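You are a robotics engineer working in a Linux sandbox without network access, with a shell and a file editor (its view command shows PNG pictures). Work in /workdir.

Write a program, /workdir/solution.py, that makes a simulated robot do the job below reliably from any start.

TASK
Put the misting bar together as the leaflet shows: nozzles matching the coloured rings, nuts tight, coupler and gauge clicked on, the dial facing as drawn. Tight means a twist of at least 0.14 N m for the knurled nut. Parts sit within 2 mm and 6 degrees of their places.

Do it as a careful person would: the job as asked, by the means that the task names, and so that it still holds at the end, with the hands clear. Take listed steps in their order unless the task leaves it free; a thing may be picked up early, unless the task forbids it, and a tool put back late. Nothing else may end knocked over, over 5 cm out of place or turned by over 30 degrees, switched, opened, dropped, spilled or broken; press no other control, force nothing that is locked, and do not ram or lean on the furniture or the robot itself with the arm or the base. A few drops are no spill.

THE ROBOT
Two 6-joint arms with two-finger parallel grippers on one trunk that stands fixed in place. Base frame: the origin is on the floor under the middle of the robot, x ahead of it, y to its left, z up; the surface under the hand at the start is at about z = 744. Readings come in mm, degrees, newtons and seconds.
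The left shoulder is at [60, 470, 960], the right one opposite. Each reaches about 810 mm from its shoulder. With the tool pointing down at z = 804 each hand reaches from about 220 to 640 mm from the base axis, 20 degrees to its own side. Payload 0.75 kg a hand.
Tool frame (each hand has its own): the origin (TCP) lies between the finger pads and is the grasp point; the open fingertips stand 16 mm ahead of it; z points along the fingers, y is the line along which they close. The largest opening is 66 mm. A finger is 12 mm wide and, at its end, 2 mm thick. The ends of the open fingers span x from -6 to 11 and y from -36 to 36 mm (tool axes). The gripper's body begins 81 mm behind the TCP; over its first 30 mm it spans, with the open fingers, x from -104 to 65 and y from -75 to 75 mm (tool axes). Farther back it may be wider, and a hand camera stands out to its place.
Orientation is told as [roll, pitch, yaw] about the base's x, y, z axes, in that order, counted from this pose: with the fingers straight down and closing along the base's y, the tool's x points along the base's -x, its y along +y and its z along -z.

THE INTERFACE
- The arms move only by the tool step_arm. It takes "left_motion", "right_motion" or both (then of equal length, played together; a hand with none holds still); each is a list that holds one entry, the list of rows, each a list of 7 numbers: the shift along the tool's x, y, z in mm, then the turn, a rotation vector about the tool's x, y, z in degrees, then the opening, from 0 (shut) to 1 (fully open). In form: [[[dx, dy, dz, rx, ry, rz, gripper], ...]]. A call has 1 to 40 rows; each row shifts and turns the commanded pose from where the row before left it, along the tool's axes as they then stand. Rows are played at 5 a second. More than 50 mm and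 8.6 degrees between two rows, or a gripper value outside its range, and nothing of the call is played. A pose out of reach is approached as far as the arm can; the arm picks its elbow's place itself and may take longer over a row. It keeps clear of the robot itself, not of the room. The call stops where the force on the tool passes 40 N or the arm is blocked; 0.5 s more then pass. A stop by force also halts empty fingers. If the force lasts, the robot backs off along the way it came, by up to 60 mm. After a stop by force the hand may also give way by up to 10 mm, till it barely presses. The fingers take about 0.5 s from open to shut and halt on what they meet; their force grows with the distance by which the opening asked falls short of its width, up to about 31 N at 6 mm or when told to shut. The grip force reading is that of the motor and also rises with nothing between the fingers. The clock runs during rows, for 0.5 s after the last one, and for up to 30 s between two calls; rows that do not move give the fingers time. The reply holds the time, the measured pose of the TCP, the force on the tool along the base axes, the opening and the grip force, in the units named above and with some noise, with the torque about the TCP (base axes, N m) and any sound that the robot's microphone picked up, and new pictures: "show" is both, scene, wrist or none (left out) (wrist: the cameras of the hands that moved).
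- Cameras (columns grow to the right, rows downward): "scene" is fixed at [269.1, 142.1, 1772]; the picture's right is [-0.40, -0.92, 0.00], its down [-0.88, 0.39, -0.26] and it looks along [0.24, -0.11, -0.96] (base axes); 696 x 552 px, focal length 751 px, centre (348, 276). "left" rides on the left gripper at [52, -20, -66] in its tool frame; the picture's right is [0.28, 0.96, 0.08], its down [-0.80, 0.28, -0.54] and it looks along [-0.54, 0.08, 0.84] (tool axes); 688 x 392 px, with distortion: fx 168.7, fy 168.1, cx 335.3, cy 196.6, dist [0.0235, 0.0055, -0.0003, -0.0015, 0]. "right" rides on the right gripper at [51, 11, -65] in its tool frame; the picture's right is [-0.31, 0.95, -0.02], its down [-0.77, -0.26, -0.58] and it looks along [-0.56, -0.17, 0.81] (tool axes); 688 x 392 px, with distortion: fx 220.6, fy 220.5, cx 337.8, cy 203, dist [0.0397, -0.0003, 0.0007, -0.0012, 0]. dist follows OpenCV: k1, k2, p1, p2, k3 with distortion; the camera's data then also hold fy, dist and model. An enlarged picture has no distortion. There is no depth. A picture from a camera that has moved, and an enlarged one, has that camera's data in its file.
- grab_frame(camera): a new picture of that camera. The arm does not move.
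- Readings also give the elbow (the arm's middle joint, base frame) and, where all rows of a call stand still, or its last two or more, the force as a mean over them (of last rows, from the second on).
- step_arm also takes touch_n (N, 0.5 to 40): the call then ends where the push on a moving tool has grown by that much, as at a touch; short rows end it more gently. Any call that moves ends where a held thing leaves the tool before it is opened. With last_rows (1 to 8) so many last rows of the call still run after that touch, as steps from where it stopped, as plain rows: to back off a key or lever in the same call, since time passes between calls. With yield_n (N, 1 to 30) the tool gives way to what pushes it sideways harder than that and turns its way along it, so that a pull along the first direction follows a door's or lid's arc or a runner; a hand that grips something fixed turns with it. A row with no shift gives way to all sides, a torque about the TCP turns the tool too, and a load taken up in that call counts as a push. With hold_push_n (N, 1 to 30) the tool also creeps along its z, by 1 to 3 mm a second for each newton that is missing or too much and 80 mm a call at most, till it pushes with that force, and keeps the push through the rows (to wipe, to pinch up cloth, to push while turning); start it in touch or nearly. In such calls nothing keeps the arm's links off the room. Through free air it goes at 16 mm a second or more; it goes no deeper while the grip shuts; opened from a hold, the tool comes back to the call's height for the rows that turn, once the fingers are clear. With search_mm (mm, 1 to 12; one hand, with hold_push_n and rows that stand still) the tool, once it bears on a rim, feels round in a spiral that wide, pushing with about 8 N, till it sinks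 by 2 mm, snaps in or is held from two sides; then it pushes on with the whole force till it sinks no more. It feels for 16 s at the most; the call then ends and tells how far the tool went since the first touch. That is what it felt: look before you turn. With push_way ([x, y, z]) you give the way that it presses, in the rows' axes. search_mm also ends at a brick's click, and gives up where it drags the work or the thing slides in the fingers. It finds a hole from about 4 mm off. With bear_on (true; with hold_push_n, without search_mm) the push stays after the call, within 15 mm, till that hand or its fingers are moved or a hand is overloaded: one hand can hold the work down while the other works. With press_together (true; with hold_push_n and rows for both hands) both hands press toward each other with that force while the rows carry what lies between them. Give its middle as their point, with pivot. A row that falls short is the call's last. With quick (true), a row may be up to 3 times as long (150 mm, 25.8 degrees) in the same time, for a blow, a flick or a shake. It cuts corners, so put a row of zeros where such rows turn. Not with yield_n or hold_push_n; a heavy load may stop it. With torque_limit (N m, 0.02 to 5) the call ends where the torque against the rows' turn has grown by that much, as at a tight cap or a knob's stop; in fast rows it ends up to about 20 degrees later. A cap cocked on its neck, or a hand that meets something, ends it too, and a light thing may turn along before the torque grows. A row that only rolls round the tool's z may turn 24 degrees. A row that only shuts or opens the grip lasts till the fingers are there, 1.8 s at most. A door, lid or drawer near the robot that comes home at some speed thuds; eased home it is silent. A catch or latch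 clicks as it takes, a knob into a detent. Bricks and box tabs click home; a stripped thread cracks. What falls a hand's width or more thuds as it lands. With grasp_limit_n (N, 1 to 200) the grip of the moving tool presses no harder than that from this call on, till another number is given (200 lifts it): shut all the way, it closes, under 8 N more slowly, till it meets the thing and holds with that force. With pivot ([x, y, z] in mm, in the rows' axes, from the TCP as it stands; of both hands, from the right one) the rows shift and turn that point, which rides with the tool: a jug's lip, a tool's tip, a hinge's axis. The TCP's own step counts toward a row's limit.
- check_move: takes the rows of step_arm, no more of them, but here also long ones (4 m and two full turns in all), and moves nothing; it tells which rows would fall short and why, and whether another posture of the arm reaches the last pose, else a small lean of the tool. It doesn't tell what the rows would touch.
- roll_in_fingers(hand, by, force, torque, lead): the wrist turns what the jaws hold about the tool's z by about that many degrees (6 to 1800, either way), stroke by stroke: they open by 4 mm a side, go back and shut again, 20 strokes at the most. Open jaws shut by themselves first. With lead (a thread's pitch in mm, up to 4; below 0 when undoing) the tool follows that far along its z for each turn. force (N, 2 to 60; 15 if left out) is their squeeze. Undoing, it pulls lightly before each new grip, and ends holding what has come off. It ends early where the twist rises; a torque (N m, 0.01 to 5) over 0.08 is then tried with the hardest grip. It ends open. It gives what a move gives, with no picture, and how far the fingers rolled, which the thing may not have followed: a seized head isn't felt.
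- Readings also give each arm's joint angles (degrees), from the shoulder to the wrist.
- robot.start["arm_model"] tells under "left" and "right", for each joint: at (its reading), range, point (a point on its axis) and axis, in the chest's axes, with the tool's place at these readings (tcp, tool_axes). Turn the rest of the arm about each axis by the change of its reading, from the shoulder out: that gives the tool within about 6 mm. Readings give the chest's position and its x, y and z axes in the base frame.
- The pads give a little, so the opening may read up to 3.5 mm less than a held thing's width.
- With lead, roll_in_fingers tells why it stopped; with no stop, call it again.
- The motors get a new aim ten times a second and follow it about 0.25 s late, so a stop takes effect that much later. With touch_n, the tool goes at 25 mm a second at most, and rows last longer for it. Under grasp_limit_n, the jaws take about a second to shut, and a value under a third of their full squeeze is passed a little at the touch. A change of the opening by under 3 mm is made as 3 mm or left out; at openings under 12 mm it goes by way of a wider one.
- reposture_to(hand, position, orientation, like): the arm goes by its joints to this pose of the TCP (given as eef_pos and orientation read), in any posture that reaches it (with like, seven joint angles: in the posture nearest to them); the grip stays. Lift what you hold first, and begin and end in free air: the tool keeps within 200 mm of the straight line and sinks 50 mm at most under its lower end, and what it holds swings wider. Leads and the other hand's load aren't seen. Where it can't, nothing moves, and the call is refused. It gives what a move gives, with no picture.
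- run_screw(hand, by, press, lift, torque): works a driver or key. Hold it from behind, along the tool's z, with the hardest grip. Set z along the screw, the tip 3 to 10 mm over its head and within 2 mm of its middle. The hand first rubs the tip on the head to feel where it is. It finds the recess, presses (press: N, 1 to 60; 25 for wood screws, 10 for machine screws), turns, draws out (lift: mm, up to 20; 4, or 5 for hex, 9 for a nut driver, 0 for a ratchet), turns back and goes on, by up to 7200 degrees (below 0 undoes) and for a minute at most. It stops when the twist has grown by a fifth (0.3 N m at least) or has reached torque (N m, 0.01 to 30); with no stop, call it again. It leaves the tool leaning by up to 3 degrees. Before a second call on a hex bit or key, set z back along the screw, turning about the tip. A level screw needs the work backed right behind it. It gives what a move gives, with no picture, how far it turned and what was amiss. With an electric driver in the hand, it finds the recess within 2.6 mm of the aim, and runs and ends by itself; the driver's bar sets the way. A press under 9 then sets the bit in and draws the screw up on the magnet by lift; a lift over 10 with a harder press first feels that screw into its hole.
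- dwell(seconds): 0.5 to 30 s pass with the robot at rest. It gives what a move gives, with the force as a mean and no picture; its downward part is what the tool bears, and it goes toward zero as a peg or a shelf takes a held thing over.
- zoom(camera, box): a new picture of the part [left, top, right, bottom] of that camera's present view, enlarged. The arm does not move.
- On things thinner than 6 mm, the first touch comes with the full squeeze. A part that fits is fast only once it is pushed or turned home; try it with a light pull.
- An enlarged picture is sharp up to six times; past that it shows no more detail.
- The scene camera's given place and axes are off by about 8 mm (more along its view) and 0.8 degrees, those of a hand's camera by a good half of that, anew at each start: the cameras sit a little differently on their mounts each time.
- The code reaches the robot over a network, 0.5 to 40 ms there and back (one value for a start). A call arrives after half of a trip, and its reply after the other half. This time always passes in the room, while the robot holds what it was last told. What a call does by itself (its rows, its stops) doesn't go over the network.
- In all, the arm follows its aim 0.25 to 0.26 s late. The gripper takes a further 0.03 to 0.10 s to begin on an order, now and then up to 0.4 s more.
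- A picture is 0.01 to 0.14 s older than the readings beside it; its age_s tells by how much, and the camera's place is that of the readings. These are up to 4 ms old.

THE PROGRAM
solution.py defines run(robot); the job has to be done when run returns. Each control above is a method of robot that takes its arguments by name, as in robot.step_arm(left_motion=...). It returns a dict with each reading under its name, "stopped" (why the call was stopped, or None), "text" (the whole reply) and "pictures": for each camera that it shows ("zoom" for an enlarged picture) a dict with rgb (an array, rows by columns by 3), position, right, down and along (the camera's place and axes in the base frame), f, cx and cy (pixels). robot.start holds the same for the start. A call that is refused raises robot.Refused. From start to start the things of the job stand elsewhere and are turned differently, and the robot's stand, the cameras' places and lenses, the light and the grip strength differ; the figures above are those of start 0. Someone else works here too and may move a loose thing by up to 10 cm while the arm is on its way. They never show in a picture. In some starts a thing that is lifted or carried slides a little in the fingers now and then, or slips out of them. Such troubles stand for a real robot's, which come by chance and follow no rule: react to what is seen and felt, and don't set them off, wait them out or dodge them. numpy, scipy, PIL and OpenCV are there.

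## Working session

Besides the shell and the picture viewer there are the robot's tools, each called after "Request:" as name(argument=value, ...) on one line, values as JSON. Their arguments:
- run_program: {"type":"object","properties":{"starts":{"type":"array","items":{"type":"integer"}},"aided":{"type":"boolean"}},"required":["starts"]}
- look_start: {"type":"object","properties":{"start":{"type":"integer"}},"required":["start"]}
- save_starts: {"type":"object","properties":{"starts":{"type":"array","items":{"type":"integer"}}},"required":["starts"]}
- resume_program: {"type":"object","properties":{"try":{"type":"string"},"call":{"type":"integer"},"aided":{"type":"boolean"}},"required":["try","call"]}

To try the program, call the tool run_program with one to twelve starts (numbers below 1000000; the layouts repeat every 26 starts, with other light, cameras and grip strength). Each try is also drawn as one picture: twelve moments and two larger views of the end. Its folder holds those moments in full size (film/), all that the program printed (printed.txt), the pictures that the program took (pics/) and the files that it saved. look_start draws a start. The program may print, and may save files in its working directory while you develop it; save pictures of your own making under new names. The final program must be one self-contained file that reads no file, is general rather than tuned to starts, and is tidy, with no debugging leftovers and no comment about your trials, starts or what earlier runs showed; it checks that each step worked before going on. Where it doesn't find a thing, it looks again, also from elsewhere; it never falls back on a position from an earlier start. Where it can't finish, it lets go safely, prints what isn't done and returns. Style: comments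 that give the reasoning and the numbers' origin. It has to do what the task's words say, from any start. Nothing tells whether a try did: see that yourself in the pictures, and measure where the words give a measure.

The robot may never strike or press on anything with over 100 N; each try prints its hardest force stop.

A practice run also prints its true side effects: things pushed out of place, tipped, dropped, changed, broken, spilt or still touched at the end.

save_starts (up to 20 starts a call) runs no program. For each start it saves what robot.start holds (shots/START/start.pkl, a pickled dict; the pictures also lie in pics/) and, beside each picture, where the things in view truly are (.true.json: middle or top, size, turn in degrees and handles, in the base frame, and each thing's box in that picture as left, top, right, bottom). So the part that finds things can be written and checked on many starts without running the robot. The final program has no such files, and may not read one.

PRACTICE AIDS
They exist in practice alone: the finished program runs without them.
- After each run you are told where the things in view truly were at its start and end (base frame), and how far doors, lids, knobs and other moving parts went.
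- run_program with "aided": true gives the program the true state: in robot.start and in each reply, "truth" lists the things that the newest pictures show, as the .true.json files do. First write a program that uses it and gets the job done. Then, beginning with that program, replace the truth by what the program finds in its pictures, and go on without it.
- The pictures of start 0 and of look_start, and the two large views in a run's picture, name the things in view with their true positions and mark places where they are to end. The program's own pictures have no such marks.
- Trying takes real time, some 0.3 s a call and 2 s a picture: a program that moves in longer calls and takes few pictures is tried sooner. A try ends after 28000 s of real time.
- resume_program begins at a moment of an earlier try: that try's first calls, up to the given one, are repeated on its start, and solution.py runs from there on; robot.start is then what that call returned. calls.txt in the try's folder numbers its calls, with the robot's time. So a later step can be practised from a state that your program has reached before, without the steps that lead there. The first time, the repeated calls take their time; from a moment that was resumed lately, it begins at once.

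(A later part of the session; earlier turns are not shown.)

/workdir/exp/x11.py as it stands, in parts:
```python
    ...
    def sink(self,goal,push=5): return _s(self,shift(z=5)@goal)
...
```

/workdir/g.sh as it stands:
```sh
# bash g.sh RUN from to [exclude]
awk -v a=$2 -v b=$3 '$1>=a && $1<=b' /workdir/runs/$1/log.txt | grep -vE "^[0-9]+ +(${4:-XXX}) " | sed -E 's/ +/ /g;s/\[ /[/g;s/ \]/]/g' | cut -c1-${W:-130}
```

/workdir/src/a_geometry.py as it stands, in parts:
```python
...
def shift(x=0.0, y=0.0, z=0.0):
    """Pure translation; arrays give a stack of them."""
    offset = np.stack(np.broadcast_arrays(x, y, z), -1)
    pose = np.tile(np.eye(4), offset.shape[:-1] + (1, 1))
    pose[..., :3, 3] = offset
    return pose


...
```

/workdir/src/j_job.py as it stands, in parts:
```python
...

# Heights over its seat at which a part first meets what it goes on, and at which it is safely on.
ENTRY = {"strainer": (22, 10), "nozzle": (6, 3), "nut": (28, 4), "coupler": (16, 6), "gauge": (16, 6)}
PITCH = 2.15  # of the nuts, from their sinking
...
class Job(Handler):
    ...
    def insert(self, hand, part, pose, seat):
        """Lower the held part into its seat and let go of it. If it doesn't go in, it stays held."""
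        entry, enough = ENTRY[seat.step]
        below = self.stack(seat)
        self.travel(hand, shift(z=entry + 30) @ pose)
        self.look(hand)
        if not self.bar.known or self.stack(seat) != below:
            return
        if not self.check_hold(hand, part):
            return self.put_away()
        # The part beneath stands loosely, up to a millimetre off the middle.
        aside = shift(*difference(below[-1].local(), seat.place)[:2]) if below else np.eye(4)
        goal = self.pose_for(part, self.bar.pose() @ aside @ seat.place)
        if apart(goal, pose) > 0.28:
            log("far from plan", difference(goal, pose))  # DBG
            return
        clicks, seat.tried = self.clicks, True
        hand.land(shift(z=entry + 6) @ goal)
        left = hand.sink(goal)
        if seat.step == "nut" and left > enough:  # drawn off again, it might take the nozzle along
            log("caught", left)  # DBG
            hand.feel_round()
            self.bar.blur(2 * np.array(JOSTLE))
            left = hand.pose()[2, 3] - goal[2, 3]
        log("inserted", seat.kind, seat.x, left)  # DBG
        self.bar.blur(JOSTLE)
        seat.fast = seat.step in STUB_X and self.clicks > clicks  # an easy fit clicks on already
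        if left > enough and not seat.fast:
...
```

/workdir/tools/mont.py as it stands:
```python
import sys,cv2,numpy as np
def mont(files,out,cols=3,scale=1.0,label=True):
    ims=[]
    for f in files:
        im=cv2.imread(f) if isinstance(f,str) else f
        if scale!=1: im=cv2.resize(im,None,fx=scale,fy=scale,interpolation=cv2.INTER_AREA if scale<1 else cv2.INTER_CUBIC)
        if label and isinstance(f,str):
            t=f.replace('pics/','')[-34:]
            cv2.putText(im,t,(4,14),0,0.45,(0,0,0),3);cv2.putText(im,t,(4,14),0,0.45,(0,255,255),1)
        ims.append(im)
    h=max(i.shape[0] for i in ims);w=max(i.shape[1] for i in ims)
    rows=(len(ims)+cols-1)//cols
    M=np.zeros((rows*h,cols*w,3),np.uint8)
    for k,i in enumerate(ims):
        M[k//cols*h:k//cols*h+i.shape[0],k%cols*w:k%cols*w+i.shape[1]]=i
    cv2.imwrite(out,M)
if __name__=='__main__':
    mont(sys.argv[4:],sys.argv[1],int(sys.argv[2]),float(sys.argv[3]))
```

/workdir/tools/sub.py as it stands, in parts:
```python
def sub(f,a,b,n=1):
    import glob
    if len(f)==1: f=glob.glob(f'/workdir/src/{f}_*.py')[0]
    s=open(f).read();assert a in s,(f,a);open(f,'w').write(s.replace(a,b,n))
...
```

```bash
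cd /workdir && cat src/f_motion.py src/h_plan.py
```

```text
class Blocked(Exception):
    """A move that should have been free was stopped."""


def eased(count):
    """Shares of a way, row by row, that start and end slowly."""
    return (1 - np.cos(np.linspace(0, np.pi, int(count) + 2)[1:])) / 2


def line(start, by, pace=12):
    """Poses along a straight nudge, about `pace` mm apart."""
    by = np.pad(np.asarray(by, float), (0, 6 - len(by)))
    return [nudged(start, by * share) for share in eased(max(norm(by[:3]) / pace, norm(by[3:]) / 4))]


class Hand(Arm):
    """An arm that can be moved. The robot never tells the pose it is commanded to, and rows count
    from that pose, so `aim` keeps track of it."""

    RANGE = np.array([(-174, -103, 3, -174, 3, -174), (174, 69.8, 177, 174, 125, 174)])

    def __init__(self, rig, side):
        super().__init__(rig.belief, side, rig.robot.start)
        self.rig = rig
        self.aim = self.reading.copy()
        self.opening = OPEN
        self.failures = []  # true poses at which something went wrong; plans try others first

    def joints_at(self, aims):
        return solve(inverse(self.base) @ aims)

    def swing(self, start, end, pace=1.0):
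        """Aims that lead from one to another with all joints turning evenly."""
        start, end = self.joints_at(start), self.joints_at(end)
        poses = links(np.linspace(start, end, 21))[-1]
        steps = np.array([difference(b, a) for a, b in zip(poses, poses[1:])])
        rows = 20 * max(norm(steps[:, :3], axis=1).max() / 30, norm(steps[:, 3:], axis=1).max() / 5.2)
        return list(self.base @ links(start + np.outer(eased(rows / pace + 1), end - start))[-1])

    def row_to(self, pose):
        # The robot rounds rows to 0.1 mm and 0.01 degrees.
        step = inverse(self.aim) @ pose
        move, twist = step[:3, 3].round(1), turn_vector(step[:3, :3]).round(2)
        self.aim = self.aim @ frame(turn(twist), move)
        return [*move.tolist(), *twist.tolist(), min(float(self.opening) / OPEN, 1.0)]

    def play(self, aims, **options):
        """Go through the aims, a row each, kept within the joints' ranges and a row's limits."""
        rows = []
        for aim in self.base @ links(self.joints_at(np.array(aims)).clip(*self.RANGE))[-1]:
            start, by = self.aim, difference(aim, self.aim)
            count = int(max(norm(by[:3]) / 49, norm(by[3:]) / 8.4)) + 1
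            rows += [self.row_to(nudged(start, by * (k + 1) / count)) for k in range(count)]
        for first in range(0, len(rows), 40):
            reply = self.rig.call("step_arm", **{self.side + "_motion": [rows[first:first + 40]]}, **options)
            if reply["stopped"] or "out of reach" in reply["text"]:
                self.aim = self.reading.copy()
                raise Blocked(reply["stopped"] or "a pose was out of reach")
        return reply

    def nudge(self, by, pace=12):
        return self.play(line(self.aim, by, pace))

    def grip(self, opening):
        """Open or shut the fingers. A stop halts them too, so they are then told once more."""
        self.opening = opening
        for _ in range(2):
            with contextlib.suppress(Blocked):
                return self.play([self.aim] * 2)

    def settle(self):
        """Make the aim known after the robot has shifted it by itself: a move by the joints, even
        to where the hand already is, sets the aim outright."""
        self.aim = self.reading.copy()
        orientation = Rotation.from_matrix((self.aim @ DOWN)[:3, :3]).as_euler("xyz", degrees=True)
        with contextlib.suppress(Blocked):
            self.rig.call("reposture_to", hand=self.side, position=self.aim[:3, 3].tolist(),
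                          orientation=orientation.tolist(), like=self.angles.tolist())

    def press(self, aims, push, **options):
        """Go through the aims while bearing straight down with `push` newtons."""
        self.play(aims, hold_push_n=push, push_way=(-self.pose()[2, :3]).tolist(), **options)

    def feel_round(self):
        """Let the robot feel in a spiral for the way down. It reports success as a stop."""
        self.settle()
        with contextlib.suppress(Blocked):
            self.press([self.aim] * 2, 3, search_mm=4)
        self.settle()

    def turned(self, angle):
        """The aim, turned about the upright through the fingertips."""
        pivot = shift(*apply(self.pose(), PAD))
        return pivot @ spin("z", angle) @ inverse(pivot) @ self.aim

    def backlash(self, pose):
        """So far the aim has to come down before a hand that has risen to this pose follows it."""
        return 8 + 3.4 * RAD * norm(pose[:2, 3] - self.base[:2, 3])

    def correction(self, goal, turn=False):
        """The nudge that should bring the tool down to a true pose, given the joints' friction."""
        by = difference(goal, self.pose()) * np.repeat([1, turn], 3)
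        lead = self.aim[:3, 3] - self.reading[:3, 3]
        out, across = spin("z", self.joints[0])[:3, :2].T
        # The waist only starts once its aim leads by about 0.12 degrees.
        side = np.sign(by[:3] @ across) * across
        if by[:3] @ side > 0.4:
            by[:3] += side * max(0, 0.12 * RAD * norm(self.reading[:2, 3] - self.base[:2, 3]) - lead @ side)
        # Going in or out, shoulder and elbow work against each other. The one that has to reverse
        # sticks, and the tool drops; so no more of that is asked than the descent makes up for.
        outward, downward = self.joints_at(shift(*np.c_[out, -UP]) @ self.reading)[:, 1] - self.joints[1]
        limit = max(-by[2], 1) * max(downward / max(outward, 1e-3), 0.6 * (self.joints[2] > 70))
        by[:3] += out * (np.clip(by[:3] @ out, -limit, limit) - by[:3] @ out)
        return by

    def land(self, goal):
        """Come down on a true pose in shrinking steps; that is good to about a millimetre. Always
        sinking keeps the friction on one side. Only the first step turns, as turns shake the wrist."""
        for attempt in range(3):
            error = difference(goal, self.pose())
            if attempt or norm(error[3:]) > 3:
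                aim = nudged(self.aim, error)
                aim[2, 3] = self.reading_for(goal)[2, 3] + 25 + self.backlash(goal)
                self.play(line(self.aim, difference(aim, self.aim), 20) + line(aim, -self.backlash(goal) * UP))
            for step, share in enumerate((0.35, 0.35, 0, 0)):
                error = difference(goal, self.pose())
                log("  land", self.side, error, (self.aim - self.reading)[:3, 3], self.joints[2])  # DBG
                if error[2] < -1.5:
                    self.nudge(self.correction(shift(z=-error[2] * share) @ goal, turn=step == 0), 6)
            error = difference(goal, self.pose())
            log("  landed", attempt, error)  # DBG
            if norm(error[:2]) < 2.8 and error[2] < 4:
                return
        self.failures.append(goal)

    def sink(self, goal, push=5):
        """Go down to a true pose until something bears the hand with `push` newtons. Gives the
        height that is left."""
        free = min(self.force[2], 3)
        for _ in range(20):
            height = self.pose()[2, 3] - goal[2, 3]
            if height < 0.6 or self.force[2] > max(free, 1.5) + push:
                break
            self.nudge(self.correction(shift(z=max(height - 4.5, -1)) @ goal)[:3] * (0.6, 0.6, 1), 3)
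            log("  sink", difference(self.pose(), goal), (self.aim - self.reading)[:3, 3], self.force)  # DBG
        return self.pose()[2, 3] - goal[2, 3]


class Rig:
    def __init__(self, robot):
        self.robot, self.belief = robot, Belief()
        self.clicks = 0  # how many have been heard
        self.hands = [Hand(self, side) for side in ("left", "right")]
        self.scene = Camera(self.belief, "scene", None, robot.start, np.eye(4), (8, 8, 10, 0.7, 0.7, 0.7))

    def call(self, control, **arguments):
        try:
            reply = getattr(self.robot, control)(**arguments)
        except self.robot.Refused as refusal:
            log("REFUSED", refusal)  # DBG
            raise Blocked(refusal) from refusal
        self.clicks += any(line.startswith("heard") and ("snap" in line or "click" in line)
                           for line in reply["text"].splitlines())
        note_call(self, control, reply)  # DBG
        if "left_eef_pos" in reply:
            for hand in self.hands:
                hand.read(reply)
        return reply

    def picture(self, camera, points=None):
        """The camera's whole view, or as much of it as shows the points, enlarged."""
        if camera.parent:
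            camera.parent.blur((0.15, 0.15, 0.15, 0.05, 0.05, 0.05))  # a soft arm is never quite still
        if points is None:
            return Picture(self.call("grab_frame", camera=camera.name)["pictures"][camera.name], camera)
        lens = camera.lens
        size = np.array(lens["rgb"].shape[1::-1])
        seen = apply(inverse(camera.pose()), points)
        pixels = seen[:, :2] / np.maximum(seen[:, 2:], 1) * lens["f"] + (lens["cx"], lens["cy"])
        low, high = pixels.min(0).clip(0, size), pixels.max(0).clip(0, size)
        half = size / 2 * np.clip(((high - low + 16) / size).max(), 1 / 6, 1)  # sharp up to six times
        middle = ((low + high) / 2).clip(half, size - half)
        box = np.r_[middle - half, middle + half].round().tolist()
        return Picture(self.call("zoom", camera=camera.name, box=box)["pictures"]["zoom"], camera)
# ----------------------------------------------------------------------------------------------
# Planning. Pointing straight down, a hand reaches only 600 mm from its shoulder; much of the work
# lies farther out and needs a leaning tool. Every tool pose gets a cost for its lean, for joints
# near their limits and for closeness to other things; the cost is infinite where it won't do.
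# ----------------------------------------------------------------------------------------------

MOST_LEAN = 58  # beyond this the hand's camera hangs lower than the fingertips
RELAY_COST = 5  # of setting a part down on the way and taking it anew

# The joints' ranges, less room for corrections. Elbow and wrist are kept from going straight: with the
# elbow bent by under 40 degrees, a hand comes down several millimetres off its mark.
JOINT_LOW, JOINT_HIGH = np.array([(-110, -90, 28, -150, 12, -169), (110, 69, 160, 150, 120, 169)])
JOINT_COMFORT, JOINT_COST = (20, 6, 32, 50, 12, 30), (1, 1, 7, 1, 1, 1)

# For round parts: the height on the part down to which the fingertips go, and its width there.
HOLDS = {"strainer": (22.7, 17.8), "nut": (2.5, 31.6), "coupler": (6, 25.6), **dict.fromkeys(NOZZLES, (5.2, 13.5))}
PLAY = 14  # by so much the fingers open wider than a part


@functools.cache
def grasps(kind):
    """Tool poses in the thing's frame, and the thing's width between the fingers for each."""
    def family(width, places, turns, leans, short=0):
        return [(place @ about_z @ about_y @ shift(z=short), width) for place, about_z, about_y
                in itertools.product(places.reshape(-1, 4, 4), spin("z", turns), spin("y", leans))]

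    if kind == "gauge":
        # Across the head's rim (away from the stem), across its faces, or across the socket.
        holds = (family(38.8, GAUGE_HEAD, np.r_[50:131:20, -130:-49:20], np.r_[0:360:10])
                 + family(18, shift(*GAUGE_HEAD[:3, 3]), (0, 180), np.r_[-50:51:10])
                 + family(25.6, shift(z=11), np.r_[0:360:10], np.r_[75:151:15, -150:-74:15], short=3))
    elif kind == "bar":
        # Across the tube beside the middle port; held farther out, the bar would slew when it's slid.
        places = shift([-30, 30], 0, TUBE_HEIGHT)[:, None] @ spin("x", np.r_[-30:31:10])
        holds = family(27, places, (0, 180), np.r_[-40:41:10])
    else:
        leans = np.arange(-180, 180, 5)
        floor, width = HOLDS[kind]
        tip = np.interp(np.abs(leans), (0, 25, 60, 90), (5.5, 7.6, 7.6, 5))  # lowest corner, from PAD
        by_flange = (np.abs(leans) > 100) & (kind in NOZZLES)
        holds = list(zip(shift(z=np.where(by_flange, 3, floor + tip)) @ spin("y", leans), np.where(by_flange, 17.9, width)))
        # One that lies crosswise far out can only be had end to end.
        length = max(piece.corners[:, 2].max() for piece in SHAPES[kind])
        holds += family(length, shift(z=length / 2) @ spin("x", 90), (0, 180), [0])
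    poses, widths = map(np.array, zip(*holds))
    return poses @ DOWN @ shift(*-PAD), widths


def alike(kind):
    """The turns that leave a part looking the same."""
    return spin("z", np.arange(0, 360, 10) if kind in HOLDS else [0])


def off_table(poses, width, level):
    """The tool poses, raised by up to 3 mm where the fingertips would touch the table."""
    tips = np.array([(x, side * (width / 2 + 1.6), 16.2, 1) for x in (-1.7, 8.3) for side in (-1, 1)])
    return shift(z=np.clip(level + 1.2 - (poses[..., 2, :] @ tips.T).min(-1), 0, 3)) @ poses


@functools.cache
def hand_points(hand, width):
    """The outside of a hand: fingers, camera, rail, motor housing and wrist."""
    fingers = fingers_shape(width)
    camera = block("black", (-12, 15), (-16, 16), (-28, 0), shift(*hand.camera.place[:3, 3]))
    return np.r_[surface(fingers[:2], 7), surface(fingers[2:] + [camera], 13), surface(SHAPES["gripper"], 22)]


class Terrain:
    """Height map of all that a hand has to keep clear of, grown by a few margins."""

    CELL, CORNER, SIZE = 1.5, np.array([50, -1000]), (700, 1340)
    MARGINS = {1.5: np.inf, 3: 3, 6: 1, 10.5: 0.4}  # cost of coming nearer than so many mm

    def __init__(self, level, things):
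        self.level = level
        self.heights = np.full(self.SIZE, level, np.float32)
        self.heights[:self.cells((180, 0))[0]] = 835  # the plate that carries the arms
        solids = [apply(thing.pose(), piece.corners) for thing in things for piece in thing.pieces]
        for corners in sorted(solids, key=lambda solid: solid[:, 2].max()):
            plan = cv2.convexHull(self.cells(corners)[:, ::-1].copy())
            cv2.fillConvexPoly(self.heights, plan, float(corners[:, 2].max()))
        self.grown = []
        for margin in self.MARGINS:
            disc = cv2.getStructuringElement(cv2.MORPH_ELLIPSE, (2 * round(margin / self.CELL) + 1,) * 2)
            grown = cv2.dilate(self.heights, disc)
            self.grown.append((grown + margin * (grown > level + 1)).ravel())

    def cells(self, points):
        cells = (np.asarray(points)[..., :2] - self.CORNER) / self.CELL + 0.5
        return cells.clip(0, np.subtract(self.SIZE, 1)).astype(np.int32)

    def crowding(self, poses, points):
        """For each pose, the cost of how near the points that ride on it come to anything."""
        world = points @ poses[:, :3, :3].swapaxes(1, 2) + poses[:, None, :3, 3]
        cells = self.cells(world)
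        cells = cells[..., 0] * self.SIZE[1] + cells[..., 1]
        touches = [(world[..., 2] < grown[cells]).any(1) for grown in self.grown]
        return np.select(touches, list(self.MARGINS.values()))

    def room(self, points):
        """Distance from each point on the table to the nearest thing."""
        room = cv2.distanceTransform((self.heights < self.level + 1).astype(np.uint8), cv2.DIST_L2, 5)
        return room[tuple(self.cells(points).T)] * self.CELL


def joints_for(hand, poses):
    """About what the motors read at these true poses, taking the sag of a stretched arm."""
    return solve(inverse(hand.parent.pose()) @ poses) - hand.errors(gravity_torques((0, 50, 60, 0, 45, 0)))


def strain(hand, poses):
    joints = joints_for(hand, poses)
    margins = np.minimum(joints - JOINT_LOW, JOINT_HIGH - joints) / JOINT_COMFORT
    return np.where(margins < 0, np.inf, np.maximum(1 - margins, 0) ** 2) @ JOINT_COST


def apart(poses, pose):
    """How much poses differ: 1 stands for 100 mm or about 40 degrees."""
    return norm((poses - pose) * (1, 1, 1, 0.01), axis=(-2, -1))


def pose_costs(hand, poses, width, terrain):
    """Cost of each of a stack of tool poses, with the fingers open this wide."""
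    lean = np.arccos(np.clip(-poses[..., 2, 2], -1, 1)) / RAD
    skew = np.arcsin(np.clip(poses[..., 2, 1], -1, 1)) / RAD  # one finger lower than the other
    costs = np.where((lean < MOST_LEAN) & (np.abs(skew) < 42), (lean / 45) ** 2 + (skew / 25) ** 2, np.inf)
    for failure in hand.failures:
        costs += 1.5 * (apart(poses, failure) < 0.45)
    good = np.isfinite(costs)
    costs[good] += strain(hand, poses[good])
    good = np.isfinite(costs)
    costs[good] += terrain.crowding(poses[good], hand_points(hand, width))
    return costs


class Reach:
    """For a part at one place: the cheapest tool pose for each hand and grasp, and its cost."""

    def __init__(self, hands, kind, place, terrain):
        holds, widths = grasps(kind)
        self.hands, self.place, self.widths = hands, place, widths
        poses = place @ alike(kind)[:, None] @ holds
        costs = np.zeros((len(hands),) + poses.shape[:2])
        for width in set(widths):
            same = widths == width
            poses[:, same] = off_table(poses[:, same], width + PLAY, terrain.level)
            for number, hand in enumerate(hands):
                costs[number][:, same] = pose_costs(hand, poses[:, same], width + PLAY, terrain)
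        for number, hand in enumerate(hands):
            # A camera that looks along the part's axis can't see whether the part has tipped.
            sight = (holds @ hand.camera.place)[:, :3, 3] - blob_centre(kind)
            costs[number] += 2 * (np.abs(sight[:, 2]) > np.cos(24 * RAD) * norm(sight, axis=1))
        self.costs, self.poses = costs.min(1), poses[costs.argmin(1), np.arange(len(holds))]

    def best(self, extra=0):
        """The hand, tool pose and width that cost least, with some extra costs added."""
        number, grasp = np.unravel_index((self.costs + extra).argmin(), self.costs.shape)
        return self.hands[number], self.poses[number, grasp], self.widths[grasp]


def holding_costs(hands, part):
    """A Reach's costs for a held part: only the hand and the grasp that it is in are to be had."""
    holds, widths = grasps(part.kind)
    hold = inverse(part.local())
    rows = slice(0 if part.kind == "gauge" else 2, 3)
    misfit = apart(holds[:, rows], hold[rows]) + np.abs(widths - part.parent.width)
    costs = np.full((len(hands), len(holds)), np.inf)
    costs[hands.index(part.parent), misfit.argmin()] = 0
    return costs


def first_leg(taking, goal, relays):
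    """Cheapest way for a part, given the costs of taking it, by up to three relays to the goal. Gives
    the whole cost, and for its first leg the numbers of the hand and the grasp and where it ends."""
    stops = [goal] + relays
    costs = np.array([stop.costs for stop in stops])
    onward = np.r_[0, np.full(len(relays), np.inf)][:, None, None]
    for _ in range(3):
        onward[1:] = RELAY_COST + (costs[1:] + (costs + onward).min(0)).min((1, 2), keepdims=True)
    total = taking + costs + onward
    stop, hand, grasp = np.unravel_index(total.argmin(), total.shape)
    return total.min(), hand, grasp, stops[stop]


def best_stroke(hands, place, terrain):
    """The hand, and its poses in a nut's frame, for a long clockwise turn of the nut. A leaning tool
    has to swing round the nut, which its reach allows for about a third of a turn."""
    holds, widths = grasps("nut")
    strokes = spin("z", np.arange(720, 0, -5))[:, None] @ holds
    best = 0, None, []
    for hand in hands:
        possible = np.isfinite(pose_costs(hand, place @ strokes, widths[0] + PLAY, terrain))
        elbows = joints_for(hand, place @ strokes)[..., 2]
        lengths = np.zeros(len(holds), int)
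        for last in range(len(strokes)):
            # Where a stroke begins the hand has to land, which goes badly with a straight elbow.
            lengths = (lengths + 1) * (possible[last] & (elbows[last] > np.where(lengths, 38, 50)))
            merits = lengths * -holds[:, 2, 2] ** 3 * (lengths > 3)
            grasp = merits.argmax()
            if merits[grasp] > best[0]:
                best = merits[grasp], hand, strokes[last + 1 - lengths[grasp]:last + 1, grasp]
    return best[1:]
```

```bash
cd /workdir && cat exp/x11.py; W=170 bash g.sh 047_start26 285 342
```

```text
def run(robot):
    j=restore(robot,'/workdir/runs/040_start26/p20.pkl');j.refuted=[]
    _s=Hand.sink
    def sink(self,goal,push=5): return _s(self,shift(z=5)@goal)
    Hand.sink=sink
    for k in range(5):
        E=[s for s in j.open_seats() if not s.part]
        with j.guarded(): j.bring(E)
    for s in j.seats[10:15]:
        for k in range(2):
            with j.guarded(): j.screw(s)
285 sink [-0.3 -0.4 -0.7 0.2 -0. 0.4] [1.3 0.5 1.3] [2.4 0.4 2.6]
285 inserted nut 120 -0.65
288 see right bar0.91/385 gau0.71/110 nut0.71/133 nut0.96/121 nut1.00/84
289 see right nut0.74/90
289 seated True [0.1 -0.1 -0.3 -0.2 0.2 0.]
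289 LEG nut [433.3 240.9] left cost 0.0 to -120 lean [5. 5.]
292 see left bar1.00/240 lea1.00/148 nut0.99/115
292 land left [0.1 -0.6 -38.8 -0. -0.4 -0.1] [0.3 -0.5 1.] 101.79
293 land left [1.1 -0.1 -14.1 -0.3 -0.1 -0.1] [1.1 -1.1 0.4] 102.33
294 land left [1.6 -0.3 -2.9 -0.4 -0.2 -0.] [3.4 -0.4 2.5] 102.36
295 land left [1.4 -0.8 -0.1 -0.3 -0.1 -0.1] [4.8 -1.1 2.3] 102.50
295 landed 0 [1.4 -0.8 -0.1 -0.3 -0.1 -0.1]
296 took nut 30.10 31.60
299 see left bar0.86/693 lea0.85/481 cou0.95/156 nut1.00/151 nut1.00/153
300 see left nut0.82/74
300 land left [0.3 -2. -21.6 0.2 -0.7 0.] [0.4 -1.9 2.7] 56.66
301 land left [-0.2 -0.4 -6.6 0. -0.1 0.4] [0.1 -2.3 3.7] 57.95
302 land left [0.1 0.2 -3.3 -0. -0.2 0.5] [0.3 -2.1 2.7] 57.99
303 land left [0.4 -0.3 -0.1 -0. -0.2 0.5] [0.7 -2.3 2.7] 58.50
303 landed 0 [0.4 -0.3 -0.1 -0. -0.2 0.5]
304 sink [-0.3 -0.1 23.8 -0. 0.3 -0.5] [0.8 -2.1 3.5] [0. 1.4 1.5]
305 sink [0.3 -0.7 19.5 0. 0.2 -0.5] [0.4 -1.4 3.3] [2. -0.8 2.3]
306 sink [-0.3 -0.1 15.2 0. 0.2 -0.4] [0.8 -1.6 3.2] [1.6 -1.4 2.1]
307 sink [-0.1 -0.4 10.7 0. 0.2 -0.4] [0.8 -1.4 3.1] [1.6 -1.1 2.4]
308 sink [-0.5 -0.2 6.3 0. 0.2 -0.4] [1.2 -1.3 3.] [2.4 -1. 2.1]
309 sink [-0.4 0.2 1. 0.1 0.3 -0.4] [1.9 -0.8 3.7] [-1.3 0.6 2.6]
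310 sink [-0.1 0.1 -2. 0.1 0.3 -0.4] [1.8 -0.8 4.6] [-0.6 -0.3 2.2]
310 inserted nut -120 -1.95
313 see left bar0.85/575 lea0.85/455 cou0.93/120 nut1.00/93
314 see left nut0.80/114
314 seated True [0.1 0.2 -0.6 0.2 0. 0.]
314 LEG nut [317.6 -297.] right cost 0.1 to 60 lean [10. 10.]
318 see right bar1.00/167 nut0.94/113 nut0.70/119
318 LEG nut [261.3 -119.8] right cost 0.1 to 60 lean [10. 10.]
320 see right rac0.87/51 nut0.71/118 +nut0.71/118 nut0.71/118
320 LEG nut [354.9 -148.6] right cost 0.1 to 60 lean [10. 10.]
322 see right bar0.88/422 lea0.95/121 gau1.00/83 nut0.97/119 +nut0.91/92 nut0.91/92
322 land right [0.4 -0.3 -40.4 0.1 -0.1 -0.5] [0.5 -0.2 -0.3] 105.20
323 land right [0.4 -0.9 -14.2 -0.2 -0.3 0.1] [0.9 -1.1 -0.5] 105.42
324 land right [0.5 0.5 -3.9 -0. -0.5 0.1] [1.3 -0.6 0.6] 105.52
325 land right [0.7 1. 0.5 -0. -0.6 0.1] [1.9 0.4 1.1] 105.56
325 landed 0 [0.7 1. 0.5 -0. -0.6 0.1]
326 took nut 30.60 31.60
329 see right bar0.95/420 lea0.99/317 rac0.92/73 gau0.96/249
330 see right nut0.91/77
330 land right [0.4 0.3 -21.9 -0.6 -0.4 0.] [0.5 0.2 2.5] 55.69
331 land right [-0.2 2.2 -7.8 -0. -0.1 -0.1] [0.2 2.4 2.5] 56.92
332 land right [1.3 0.9 -0.4 0.2 -0.4 -0.1] [1.3 3.2 4.8] 56.95
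332 land right [1.3 0.9 -0.4 0.2 -0.4 -0.1] [1.3 3.2 4.8] 56.95
332 landed 0 [1.3 0.9 -0.4 0.2 -0.4 -0.1]
333 sink [-0.7 0.4 24.2 -0.2 0.3 0.1] [1.3 2.3 5.6] [-3.4 -2.8 2.3]
334 sink [0.4 1.9 22.6 0.1 -0.1 0.1] [1.4 -0.3 2.7] [1.9 1.9 2.7]
335 sink [0.5 0.9 18. 0.1 -0.1 0.2] [1.2 -0.3 2.8] [1.5 2. 2.6]
336 sink [-0.1 0.8 12.9 0.1 -0.1 0.2] [1.6 -0.8 3.4] [1.2 2. 2.7]
337 sink [0.2 0.4 8.8 0.1 -0.1 0.3] [1.4 -0.8 3.] [1.2 1.4 2.7]
338 sink [-0.3 -0.7 3.6 -0.1 0. 0.3] [1.6 0. 3.7] [-0.2 0.1 1.7]
339 sink [0.3 -0.1 -0.5 0.1 -0.1 0.3] [1.2 -0.1 3.3] [0.7 2. 2.4]
339 inserted nut 60 -0.50
342 see right bar0.96/235 lea0.93/435 rac0.88/55 gau0.95/242 cou0.88/61
```

```bash
cd /workdir && cat tools/sub.py && python3 - <<'E'
import sys; sys.path.insert(0,'tools')
from sub import *
sub('j','''# Heights over its seat at which a part first meets what it goes on, and at which it is safely on.
ENTRY = {"strainer": (22, 10), "nozzle": (6, 3), "nut": (28, 4), "coupler": (16, 6), "gauge": (16, 6)}''',
'''# Heights over its seat at which a part first meets what it goes on, is safely on, and is let go.
# A nut slides down the last bit by itself: held a little off the middle, it would jolt the loose bar.
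ENTRY = {"strainer": (22, 10, 0), "nozzle": (6, 3, 0), "nut": (28, 7.5, 5), "coupler": (16, 6, 0), "gauge": (16, 6, 0)}''')
sub('j','entry, enough = ENTRY[seat.step]','entry, enough, least = ENTRY[seat.step]')
sub('j','left = hand.sink(goal)\n','left = least + hand.sink(shift(z=least) @ goal)\n')
E
cat src/d_vision.py; cat tools/hooks.py
```

```text
def sub(f,a,b,n=1):
    import glob
    if len(f)==1: f=glob.glob(f'/workdir/src/{f}_*.py')[0]
    s=open(f).read();assert a in s,(f,a);open(f,'w').write(s.replace(a,b,n))
def between(f,a,z,b):
    import glob
    if len(f)==1: f=glob.glob(f'/workdir/src/{f}_*.py')[0]
    s=open(f).read();i=s.index(a);j=s.index(z,i+1) if z else len(s);open(f,'w').write(s[:i]+b+s[j:])
# ----------------------------------------------------------------------------------------------
# Vision. A thing is measured by drawing its colour boundaries where the belief expects them and
# pulling them onto the edges in the picture.
# ----------------------------------------------------------------------------------------------

COLOURS = {"red": (155, 48, 50), "yellow": (170, 135, 38), "green": (42, 105, 58),
           "blue": (45, 78, 145), "white": (185, 185, 182), "black": (42, 43, 45),
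           "brass": (105, 78, 30), "mesh": (110, 115, 125), "grey": (140, 138, 138),
           "shade": (75, 74, 74), "table": (100, 120, 138)}


def tone(rgb):
    """Log brightness and two log colour ratios. Differences of these don't depend on a camera's
    gain or colour cast; brightness counts a third, since shading changes it."""
    axes = np.array([[0.2, 0.2, 0.2], [0.707, -0.707, 0], [0.408, 0.408, -0.816]], np.float32)
    return np.log(np.asarray(rgb, np.float32) + 10) @ axes.T


TONES = {name: tone(rgb) for name, rgb in COLOURS.items()}
GLINTING = {**TONES, "brass": tone((250, 225, 160))}  # where it mirrors a lamp


def likeness(step, contrast):
    """How well steps in tone match the expected ones, from 0 to 1."""
    full, size = norm(contrast, axis=-1), norm(step, axis=-1) + 1e-6
    along = np.maximum((step * contrast).sum(-1) / full, 0)
    return np.minimum(2.5 * along / full, 1) * (along / size) ** 2


class Picture:
    """An undistorted picture, with the node of the camera that took it."""

    def __init__(self, data, camera):
        self.camera = camera
        self.focal = np.array([data["f"], data.get("fy", data["f"])])
        self.centre = np.array([data["cx"], data["cy"]]) - 0.5  # counted from a pixel's middle
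        self.rgb = np.asarray(data["rgb"], np.float32)
        self.size = np.array(self.rgb.shape[1::-1])
        valid = np.ones(self.rgb.shape[:2], np.float32)
        if "dist" in data:
            lens = np.c_[np.r_[np.diag(self.focal), [[0, 0]]], np.r_[self.centre, 1]]
            maps = cv2.initUndistortRectifyMap(lens, np.array(data["dist"], float), None, lens,
                                               self.rgb.shape[1::-1], cv2.CV_32FC1)
            self.rgb = cv2.remap(self.rgb, *maps, cv2.INTER_LINEAR, borderMode=cv2.BORDER_REPLICATE)
            valid = cv2.remap(valid, *maps, cv2.INTER_NEAREST)
        self.valid = cv2.erode(valid, np.ones((9, 9)), borderValue=0)
        self.tone = tone(cv2.GaussianBlur(self.rgb, (0, 0), 0.7))

    def pixels(self, seen):
        """Where points given in the camera's frame appear."""
        return seen[..., :2] / seen[..., 2:] * self.focal + self.centre

    def rays(self, pixels):
        flat = (np.asarray(pixels, float) - self.centre) / self.focal
        return np.concatenate([flat, np.ones(flat.shape[:-1] + (1,))], -1)

    def project(self, points):
        seen = apply(inverse(self.camera.pose()), points)
        seen[..., 2] = np.maximum(seen[..., 2], 1)
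        return self.pixels(seen)

    def shows(self, pixels):
        return sample(self.valid, pixels[None])[0] > 0.99 if len(pixels) else np.zeros(0, bool)

    def tones_at(self, points):
        """The tone where each point appears; outside the picture, that at its border."""
        pixels = self.project(points).round().clip(0, self.size - 1).astype(int)
        return self.tone[pixels[..., 1], pixels[..., 0]]

    def on_level(self, pixels, height):
        """The points at this height that appear at the given pixels."""
        eye = self.camera.pose()
        rays = self.rays(pixels) @ eye[:3, :3].T
        return eye[:3, 3] + rays * (height - eye[2, 3]) / np.minimum(rays[..., 2:], -1e-3)


def sample(image, pixels):
    """The image at a two-dimensional array of pixel positions."""
    return cv2.remap(image, pixels.astype(np.float32), None, cv2.INTER_LINEAR,
                     borderMode=cv2.BORDER_REPLICATE)


class View:
    """The pieces of some things as one camera sees them."""

    NEAR = 8  # a camera shows nothing that is nearer

    def __init__(self, picture, things, base=None):
        self.picture = picture
        self.items = list(base.items) if base else []
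        to_camera = inverse(picture.camera.pose())
        for thing in things:
            pose = to_camera @ thing.pose()
            for piece in thing.pieces:
                seen = apply(pose, piece.corners)
                if seen[:, 2].max() > self.NEAR:
                    pixels = picture.pixels(np.c_[seen[:, :2], np.maximum(seen[:, 2], 0.1)])
                    low, high = pixels.min(0), pixels.max(0)
                    if (high > 0).all() and (low < picture.size).all():
                        self.items.append((thing, piece, pose, seen, low, high))

    def first_hits(self, pixels):
        """Number of the piece seen at each pixel, -1 for the background."""
        rays = self.picture.rays(pixels)
        depth, hit = np.full(len(pixels), np.inf), np.full(len(pixels), -1)
        boxes = np.array([item[4:] for item in self.items]).reshape(-1, 2, 2)
        overlap = (boxes[:, 0] <= pixels.max(0, initial=-np.inf)) & (boxes[:, 1] >= pixels.min(0, initial=np.inf))
        for number in np.flatnonzero(overlap.all(1)):
            _, piece, pose, _, low, high = self.items[number]
            near = np.flatnonzero(((pixels >= low) & (pixels <= high)).all(1))
            if len(near):
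                normals = piece.planes[:, :3] @ pose[:3, :3].T
                slopes = rays[near] @ normals.T + 1e-12
                depths = (normals @ pose[:3, 3] - piece.planes[:, 3]) / slopes
                enter = np.where(slopes < 0, depths, self.NEAR).max(1)
                leave = np.where(slopes > 0, depths, np.inf).min(1)
                nearer = (enter < leave) & (enter < depth[near])
                depth[near[nearer]], hit[near[nearer]] = enter[nearer], number
        return hit

    def colours(self, hits):
        return np.array([item[1].colour for item in self.items] + ["table"])[hits]

    def rim(self, number, spacing):
        """Evenly spaced points on one piece's silhouette, with their outward normals."""
        seen = self.items[number][3]
        pixels = self.picture.pixels(seen)
        a = cv2.convexHull(pixels.astype(np.float32), returnPoints=False)[:, 0]
        b = np.roll(a, -1)
        sides = pixels[b] - pixels[a]
        lengths = norm(sides, axis=1) + 1e-9
        walked = np.r_[0, np.cumsum(lengths)]
        step = max(2.0, spacing * self.picture.focal[0] / seen[:, 2].mean())
        stops = np.arange(step / 2, walked[-1], max(step, walked[-1] / 300))
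        side = np.searchsorted(walked, stops) - 1
        share = (stops - walked[side]) / lengths[side]
        start, end = seen[a[side]], seen[b[side]]
        share = share * start[:, 2] / (share * start[:, 2] + (1 - share) * end[:, 2])
        normals = sides[side, ::-1] * [1, -1] / lengths[side, None]
        return np.c_[start + share[:, None] * (end - start), normals, np.full(len(side), number)]


class Outline:
    """Visible colour boundaries of some pieces, with one colour for `gap` px on either side."""

    def __init__(self, view, numbers, spacing, gap):
        rims = np.concatenate([np.zeros((0, 6))] + [view.rim(n, spacing) for n in numbers])
        pixels = view.picture.pixels(rims[:, :3])
        shown = view.picture.shows(pixels)
        rims, pixels = rims[shown], pixels[shown]
        probes = np.concatenate([pixels + d * rims[:, 3:5] for d in (-gap, -0.3, 0.3, gap)])
        hits = view.first_hits(probes).reshape(4, -1)
        colours = view.colours(hits)
        keep = ((hits[1] == rims[:, 5]) & (colours[0] == colours[1]) & (colours[2] == colours[3])
                & (colours[1] != colours[2]))
        self.picture, self.count = view.picture, int(keep.sum())
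        self.seen, self.normals, self.pixels = rims[keep, :3], rims[keep, 3:5], pixels[keep]
        inner, outer = colours[1, keep], colours[2, keep]
        self.contrasts = [np.array([tones[a] - tones[b] for a, b in zip(inner, outer)])
                          for tones in [TONES] + [GLINTING] * ("brass" in inner)]
        # Wire mesh and the rack's sides may be lighter or darker than a pale background.
        self.vague = np.isin(inner, ("mesh", "shade")) & np.isin(outer, ("table", "white"))

    def likeness(self, step):
        any_edge = np.minimum(norm(step, axis=-1) / 0.1, 1) * 0.5
        return np.where(self.vague, any_edge, np.max([likeness(step, c) for c in self.contrasts], 0))

    def edges(self, reach):
        """Distance along each normal to the best edge within reach, and its likeness."""
        steps = np.arange(-np.ceil(reach) - 2, np.ceil(reach) + 2.1, 0.5)
        line = self.pixels + steps[:, None, None] * self.normals
        beside = self.normals[:, ::-1] * [0.7, -0.7]
        rgb = (sample(self.picture.rgb, line - beside) + sample(self.picture.rgb, line + beside)) / 2
        tones = tone(rgb)
        match = self.likeness(tones[:-6] - tones[6:])
        slope, steps = norm(rgb[2:-4] - rgb[4:-2], axis=-1), steps[3:-3]
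        peak = (slope[1:-1] >= slope[:-2]) & (slope[1:-1] > slope[2:])
        merit = (match * slope ** 0.5 * np.exp(-0.5 * (steps[:, None] / reach) ** 2))[1:-1] * peak
        best, each = merit.argmax(0) + 1, np.arange(self.count)
        before, top, after = (slope[best + d, each] for d in (-1, 0, 1))
        between = 0.25 * (after - before) / np.maximum(2 * top - before - after, 1e-6)
        return steps[best] + between.clip(-0.25, 0.25), match[best, each] * peak[best - 1, each]


class Fit:
    """One thing fitted to one picture. The belief changes only when the fit is accepted.

    All that matters here is the thing's pose against the camera, so the work is done on those six
    numbers, scaled to unit spread (`move`); `gain` carries them back to the whole belief."""

    def __init__(self, picture, thing, others):
        self.picture, self.thing, self.belief = picture, thing, thing.belief
        # Only the fingers' tips are drawn exactly, and only the leaflet's foot shows against the table.
        self.pieces = thing.pieces[:{"fingers": 2, "leaflet": 4}.get(thing.kind)]
        self.moving = [thing] + [other for other in others if other.parent is thing]
        self.backdrop = View(picture, [other for other in others if other not in self.moving])
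        self.spacing = 2.5 if thing.kind == "bar" else 1.0
        rates = thing.jacobian() - picture.camera.jacobian()
        scaled = rates * np.repeat([1, 500], 3)[:, None]
        spreads, axes = np.linalg.eigh(scaled @ self.belief.cov @ scaled.T)
        self.gain = self.belief.cov @ scaled.T @ axes / np.sqrt(np.maximum(spreads, 1e-6))
        self.rates = rates @ self.gain
        self.move, self.left = np.zeros(6), np.eye(6)
        self.support = self.length = 0.0
        if self.search():
            self.refine()

    def outline(self, gap):
        """The outline at the present estimate, and how its pixels shift with `move`."""
        mean = self.belief.mean
        self.belief.mean = mean + self.gain @ self.move
        view, eye = View(self.picture, self.moving, self.backdrop), self.picture.camera.pose()
        self.belief.mean = mean
        numbers = [n for n, (thing, piece, _, seen, _, _) in enumerate(view.items)
                   if thing is self.thing and piece in self.pieces and seen[:, 2].min() > View.NEAR]
        outline = Outline(view, numbers, self.spacing, gap)
        points = apply(eye, outline.seen)
        speeds = (self.rates[:3].T + np.cross(self.rates[3:].T, points[:, None])) @ eye[:3, :3]
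        depth = outline.seen[:, None, 2:]
        flow = (speeds[..., :2] - speeds[..., 2:] * outline.seen[:, None, :2] / depth) / depth
        return outline, flow * self.picture.focal

    def search(self):
        """Try random poses, ever closer round the best ones, until edges are within reach."""
        dice = np.random.default_rng(0)
        outline, flow = self.outline(1.5)
        if outline.count < 8:
            return False
        scale = self.picture.focal[0] / np.median(outline.seen[:, 2])
        root = 1.4 * np.eye(6)
        for _ in range(6):
            doubt = np.sqrt(np.median(((root.T @ flow) ** 2).sum((1, 2))) / 2)
            if doubt < max(1.2, 0.3 * scale):
                break
            gap = float(np.clip(doubt / 2, 1.5, max(1.5, 3 * scale)))
            wide, wide_flow = self.outline(gap)
            if wide.count >= 8:
                outline, flow = wide, wide_flow
            else:
                outline, flow = self.outline(1.5)
                if outline.count < 8:
                    return False
            tries = dice.normal(size=(400, 6)) * dice.choice([0.4, 1, 1], (400, 1)) @ root.T
            pixels = outline.pixels + np.tensordot(tries, flow, (1, 1))
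            inner, outer = (sample(self.picture.tone, pixels + d * outline.normals) for d in (-gap, gap))
            merit = outline.likeness(inner - outer).mean(1) - 0.003 * ((self.move + tries) ** 2).sum(1)
            best = tries[np.argsort(-merit)[:20]]
            weights = np.exp(-np.arange(20) / 4)
            middle = weights @ best / weights.sum()
            self.move = self.move + middle
            scatter = (best - middle).T * weights @ (best - middle) / weights.sum()
            root = np.linalg.cholesky(scatter + 0.03 * root @ root.T)
        return True

    def refine(self):
        for reach in (1.5, 1.0, 0.6, 0.6):
            outline, flow = self.outline(1.5)
            if outline.count < 8:
                self.support = self.length = 0.0
                return
            scale = self.picture.focal[0] / outline.seen[:, 2]
            offsets, match = outline.edges(reach * max(3.0, np.median(scale)))
            # A seventh unknown takes up the little by which blur makes an outline fatter.
            noise = np.hypot(0.35, 0.08 * scale)
            slopes = np.c_[(flow * outline.normals[:, None]).sum(-1), 0.5 * noise]
            # Neighbouring points share their errors, so all count as a few independent ones.
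            share = min(1.0, (60 if self.thing.kind == "bar" else 25) / outline.count)
            step = np.zeros(7)
            for width in (4, 3, 2, 2):
                misses = (offsets - slopes @ step) / (noise * width * reach / 0.6)
                weights = share * match * (match > 0.2) / (noise * (1 + misses ** 2)) ** 2
                left = np.linalg.inv(np.eye(7) + slopes.T * weights @ slopes)
                step = left @ (slopes.T @ (weights * offsets) - np.r_[self.move, 0])
            self.move, self.left = self.move + step[:6], left[:6, :6]
        found = (np.abs(offsets - slopes @ step) < 3 * noise) & (match > 0.3)
        weights = np.where(outline.vague, 0.2, 1.0)
        self.support = float(weights @ found / weights.sum())
        self.length = float(weights @ np.maximum(self.spacing, 2 / scale))
        self.dbg = outline, found, offsets - slopes @ step  # DBG

    def place(self):
        return nudged(self.thing.place, (self.belief.mean + self.gain @ self.move)[self.thing.slot])

    def accept(self):
        self.belief.mean = self.belief.mean + self.gain @ self.move
        self.belief.cov = self.belief.cov - self.gain @ (np.eye(6) - self.left) @ self.gain.T
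import pickle,time,sys,types,traceback
np.set_printoptions(precision=1,suppress=True,linewidth=220)
_L=open('log.txt','w');NC=[0];_F=[];LAST=[None]
def flush():
    if _F:
        fs=_F[:];_F.clear();p=fs[0][0]
        print(NC[0],'  see',p.camera.name,' '.join('%s%s%.2f/%d'%('+'*bool(t),f.thing.kind[:3],f.support,f.length) for _,f,t in fs if f.length>5),file=_L)
        cv2.imwrite(f'd{NC[0]:04d}.jpg',draw_fit(p,[f for _,f,t in fs]))
def log(*a): flush();print(NC[0],*[('%.2f'%x if isinstance(x,float) else x) for x in a],file=_L,flush=True)
def note_fit(p,f,tag=''): _F.append((p,f,tag))
def note_call(rig,c,r):
    flush();NC[0]+=1;LAST[0]=r
    ex=' | '.join(l for l in r['text'].split('\n') if l.strip() and 'joints allow' not in l and 'stops so far' not in l and not l.startswith(('left_','right_','chest','time_s')))
    if c not in('zoom','grab_frame') and (r['stopped'] or ex): log('TEXT',c,ex[:400])
def _mod():
    m=sys.modules.setdefault(Rig.__module__,types.ModuleType(Rig.__module__));m.__dict__.update({k:v for k,v in globals().items() if isinstance(v,type)})
def save(j,name):
    r=j.robot;j.robot=None;_mod();pickle.dump((j,NC[0]),open(name+'.pkl','wb'));j.robot=r;log('SAVED',name)
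def restore(robot,path):
    _mod();j,NC[0]=pickle.load(open(path,'rb'));j.robot=robot;return j
_T=open('there.txt','w');HYP=[0]
def note_there(part,a,b,c): print(NC[0],HYP[0],part.kind.replace(' ','_'),int(part.place[0,3]),'%.2f %.2f %d'%(a,b,c),file=_T,flush=True)
```

```bash
cd /workdir && W=150 bash g.sh 043_start31 600 640 'land|sink' ; ls runs/043_start31/d06[0-3]*.jpg | head -20; ls runs/043_start31/pics | head -5;  ls runs/043_start31/pics | wc -l
```

```text
600 see left bar0.93/675 rac0.98/194
601 see left red1.00/56
601 seated True [0.6 0. 0.1 0.3 0.2 0.]
601 LEG nut [593.7 -245.7] right cost 0.8 to -60 lean [10. 10.]
605 see right bar0.88/410 lea0.94/161 nut0.79/105
608 landed 0 [3.2 1.1 2.5 0.5 -0.5 0.1]
612 landed 1 [2.6 1. 2.5 -0. -0.1 0.3]
613 took nut 30.80 31.60
617 see right bar0.98/390 lea1.00/115 rac0.98/505 nut1.00/52
618 see right nut0.97/73
621 landed 0 [1.1 1.8 4.6 0.2 -0.5 0.]
624 landed 1 [0.6 0.1 -0.3 0.3 -0.3 0.]
633 caught 12.25
635 TEXT step_arm the right tool went since the first touch: [-0.7, 2.0, 0.0]
636 inserted nut -60 12.06
637 LEG nut [436.1 -29.4] right cost 0.5 to -60 lean [90. 10.]
639 see right bar0.96/427 lea1.00/143 rac0.98/334 nut1.00/119
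640 see right nut0.82/62
runs/043_start31/d0600.jpg
runs/043_start31/d0601.jpg
runs/043_start31/d0605.jpg
runs/043_start31/d0617.jpg
runs/043_start31/d0618.jpg
runs/043_start31/d0639.jpg
000_left.json
000_left.png
000_right.json
000_right.png
000_scene.json
474
```

```bash
cd /workdir && rm -f v/a.png; grep -n "LEG nut\|took nut\|caught\|DROP" runs/043_start32/log.txt | sed -n 1,30p | cut -c1-100; python3 tools/mont.py v/a.png 2 1 runs/043_start31/d0605.jpg runs/043_start31/d0618.jpg runs/043_start31/d0505.jpg runs/047_start26/d0318.jpg
```

```text
45:65 DROP strainer [346.1  12.4 811.6]
211:226 DROP green nozzle [432.9 -49.  778.6]
269:292 DROP red nozzle [434.8 -85.6 786.2]
348:387 LEG nut [ 353.7 -188.8] right cost 0.0 to 120 lean [0. 0.]
355:393 took nut 30.70 31.60
376:412 LEG nut [ 440.9 -291.6] right cost 0.0 to 60 lean [5. 5.]
383:418 took nut 30.20 31.60
384:421 DROP nut [ 443.7 -258.3  794.7]
387:429 LEG nut [ 452.4 -423.5] right cost 0.0 to 60 lean [5. 5.]
394:435 took nut 30.20 31.60
414:454 LEG nut [333.3  52.5] right cost 0.8 to 0 lean [20. 20.]
421:461 took nut 30.70 31.60
445:493 LEG nut [ 686.6 -390. ] right cost 1.5 to -60 lean [30. 30.]
452:499 took nut 30.70 31.60
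453:502 DROP nut [ 612.8 -267.1  815.6]
456:510 LEG nut [ 593.5 -276.7] right cost 1.6 to -60 lean [35. 35.]
464:516 took nut 30.20 31.60
545:614 LEG nut [ 437.8 -271.8] right cost 2.0 to -120 lean [40. 40.]
552:621 took nut 30.20 31.60
567:634 caught 12.44
570:638 LEG nut [485.   59.1] right cost 1.5 to -120 lean [90. 40.]
585:651 caught 12.44
588:655 LEG nut [479.2  58.7] right cost 1.9 to -120 lean [90. 40.]
603:667 caught 12.40
606:671 LEG nut [477.8  56.6] right cost 2.7 to -120 lean [90. 40.]
```

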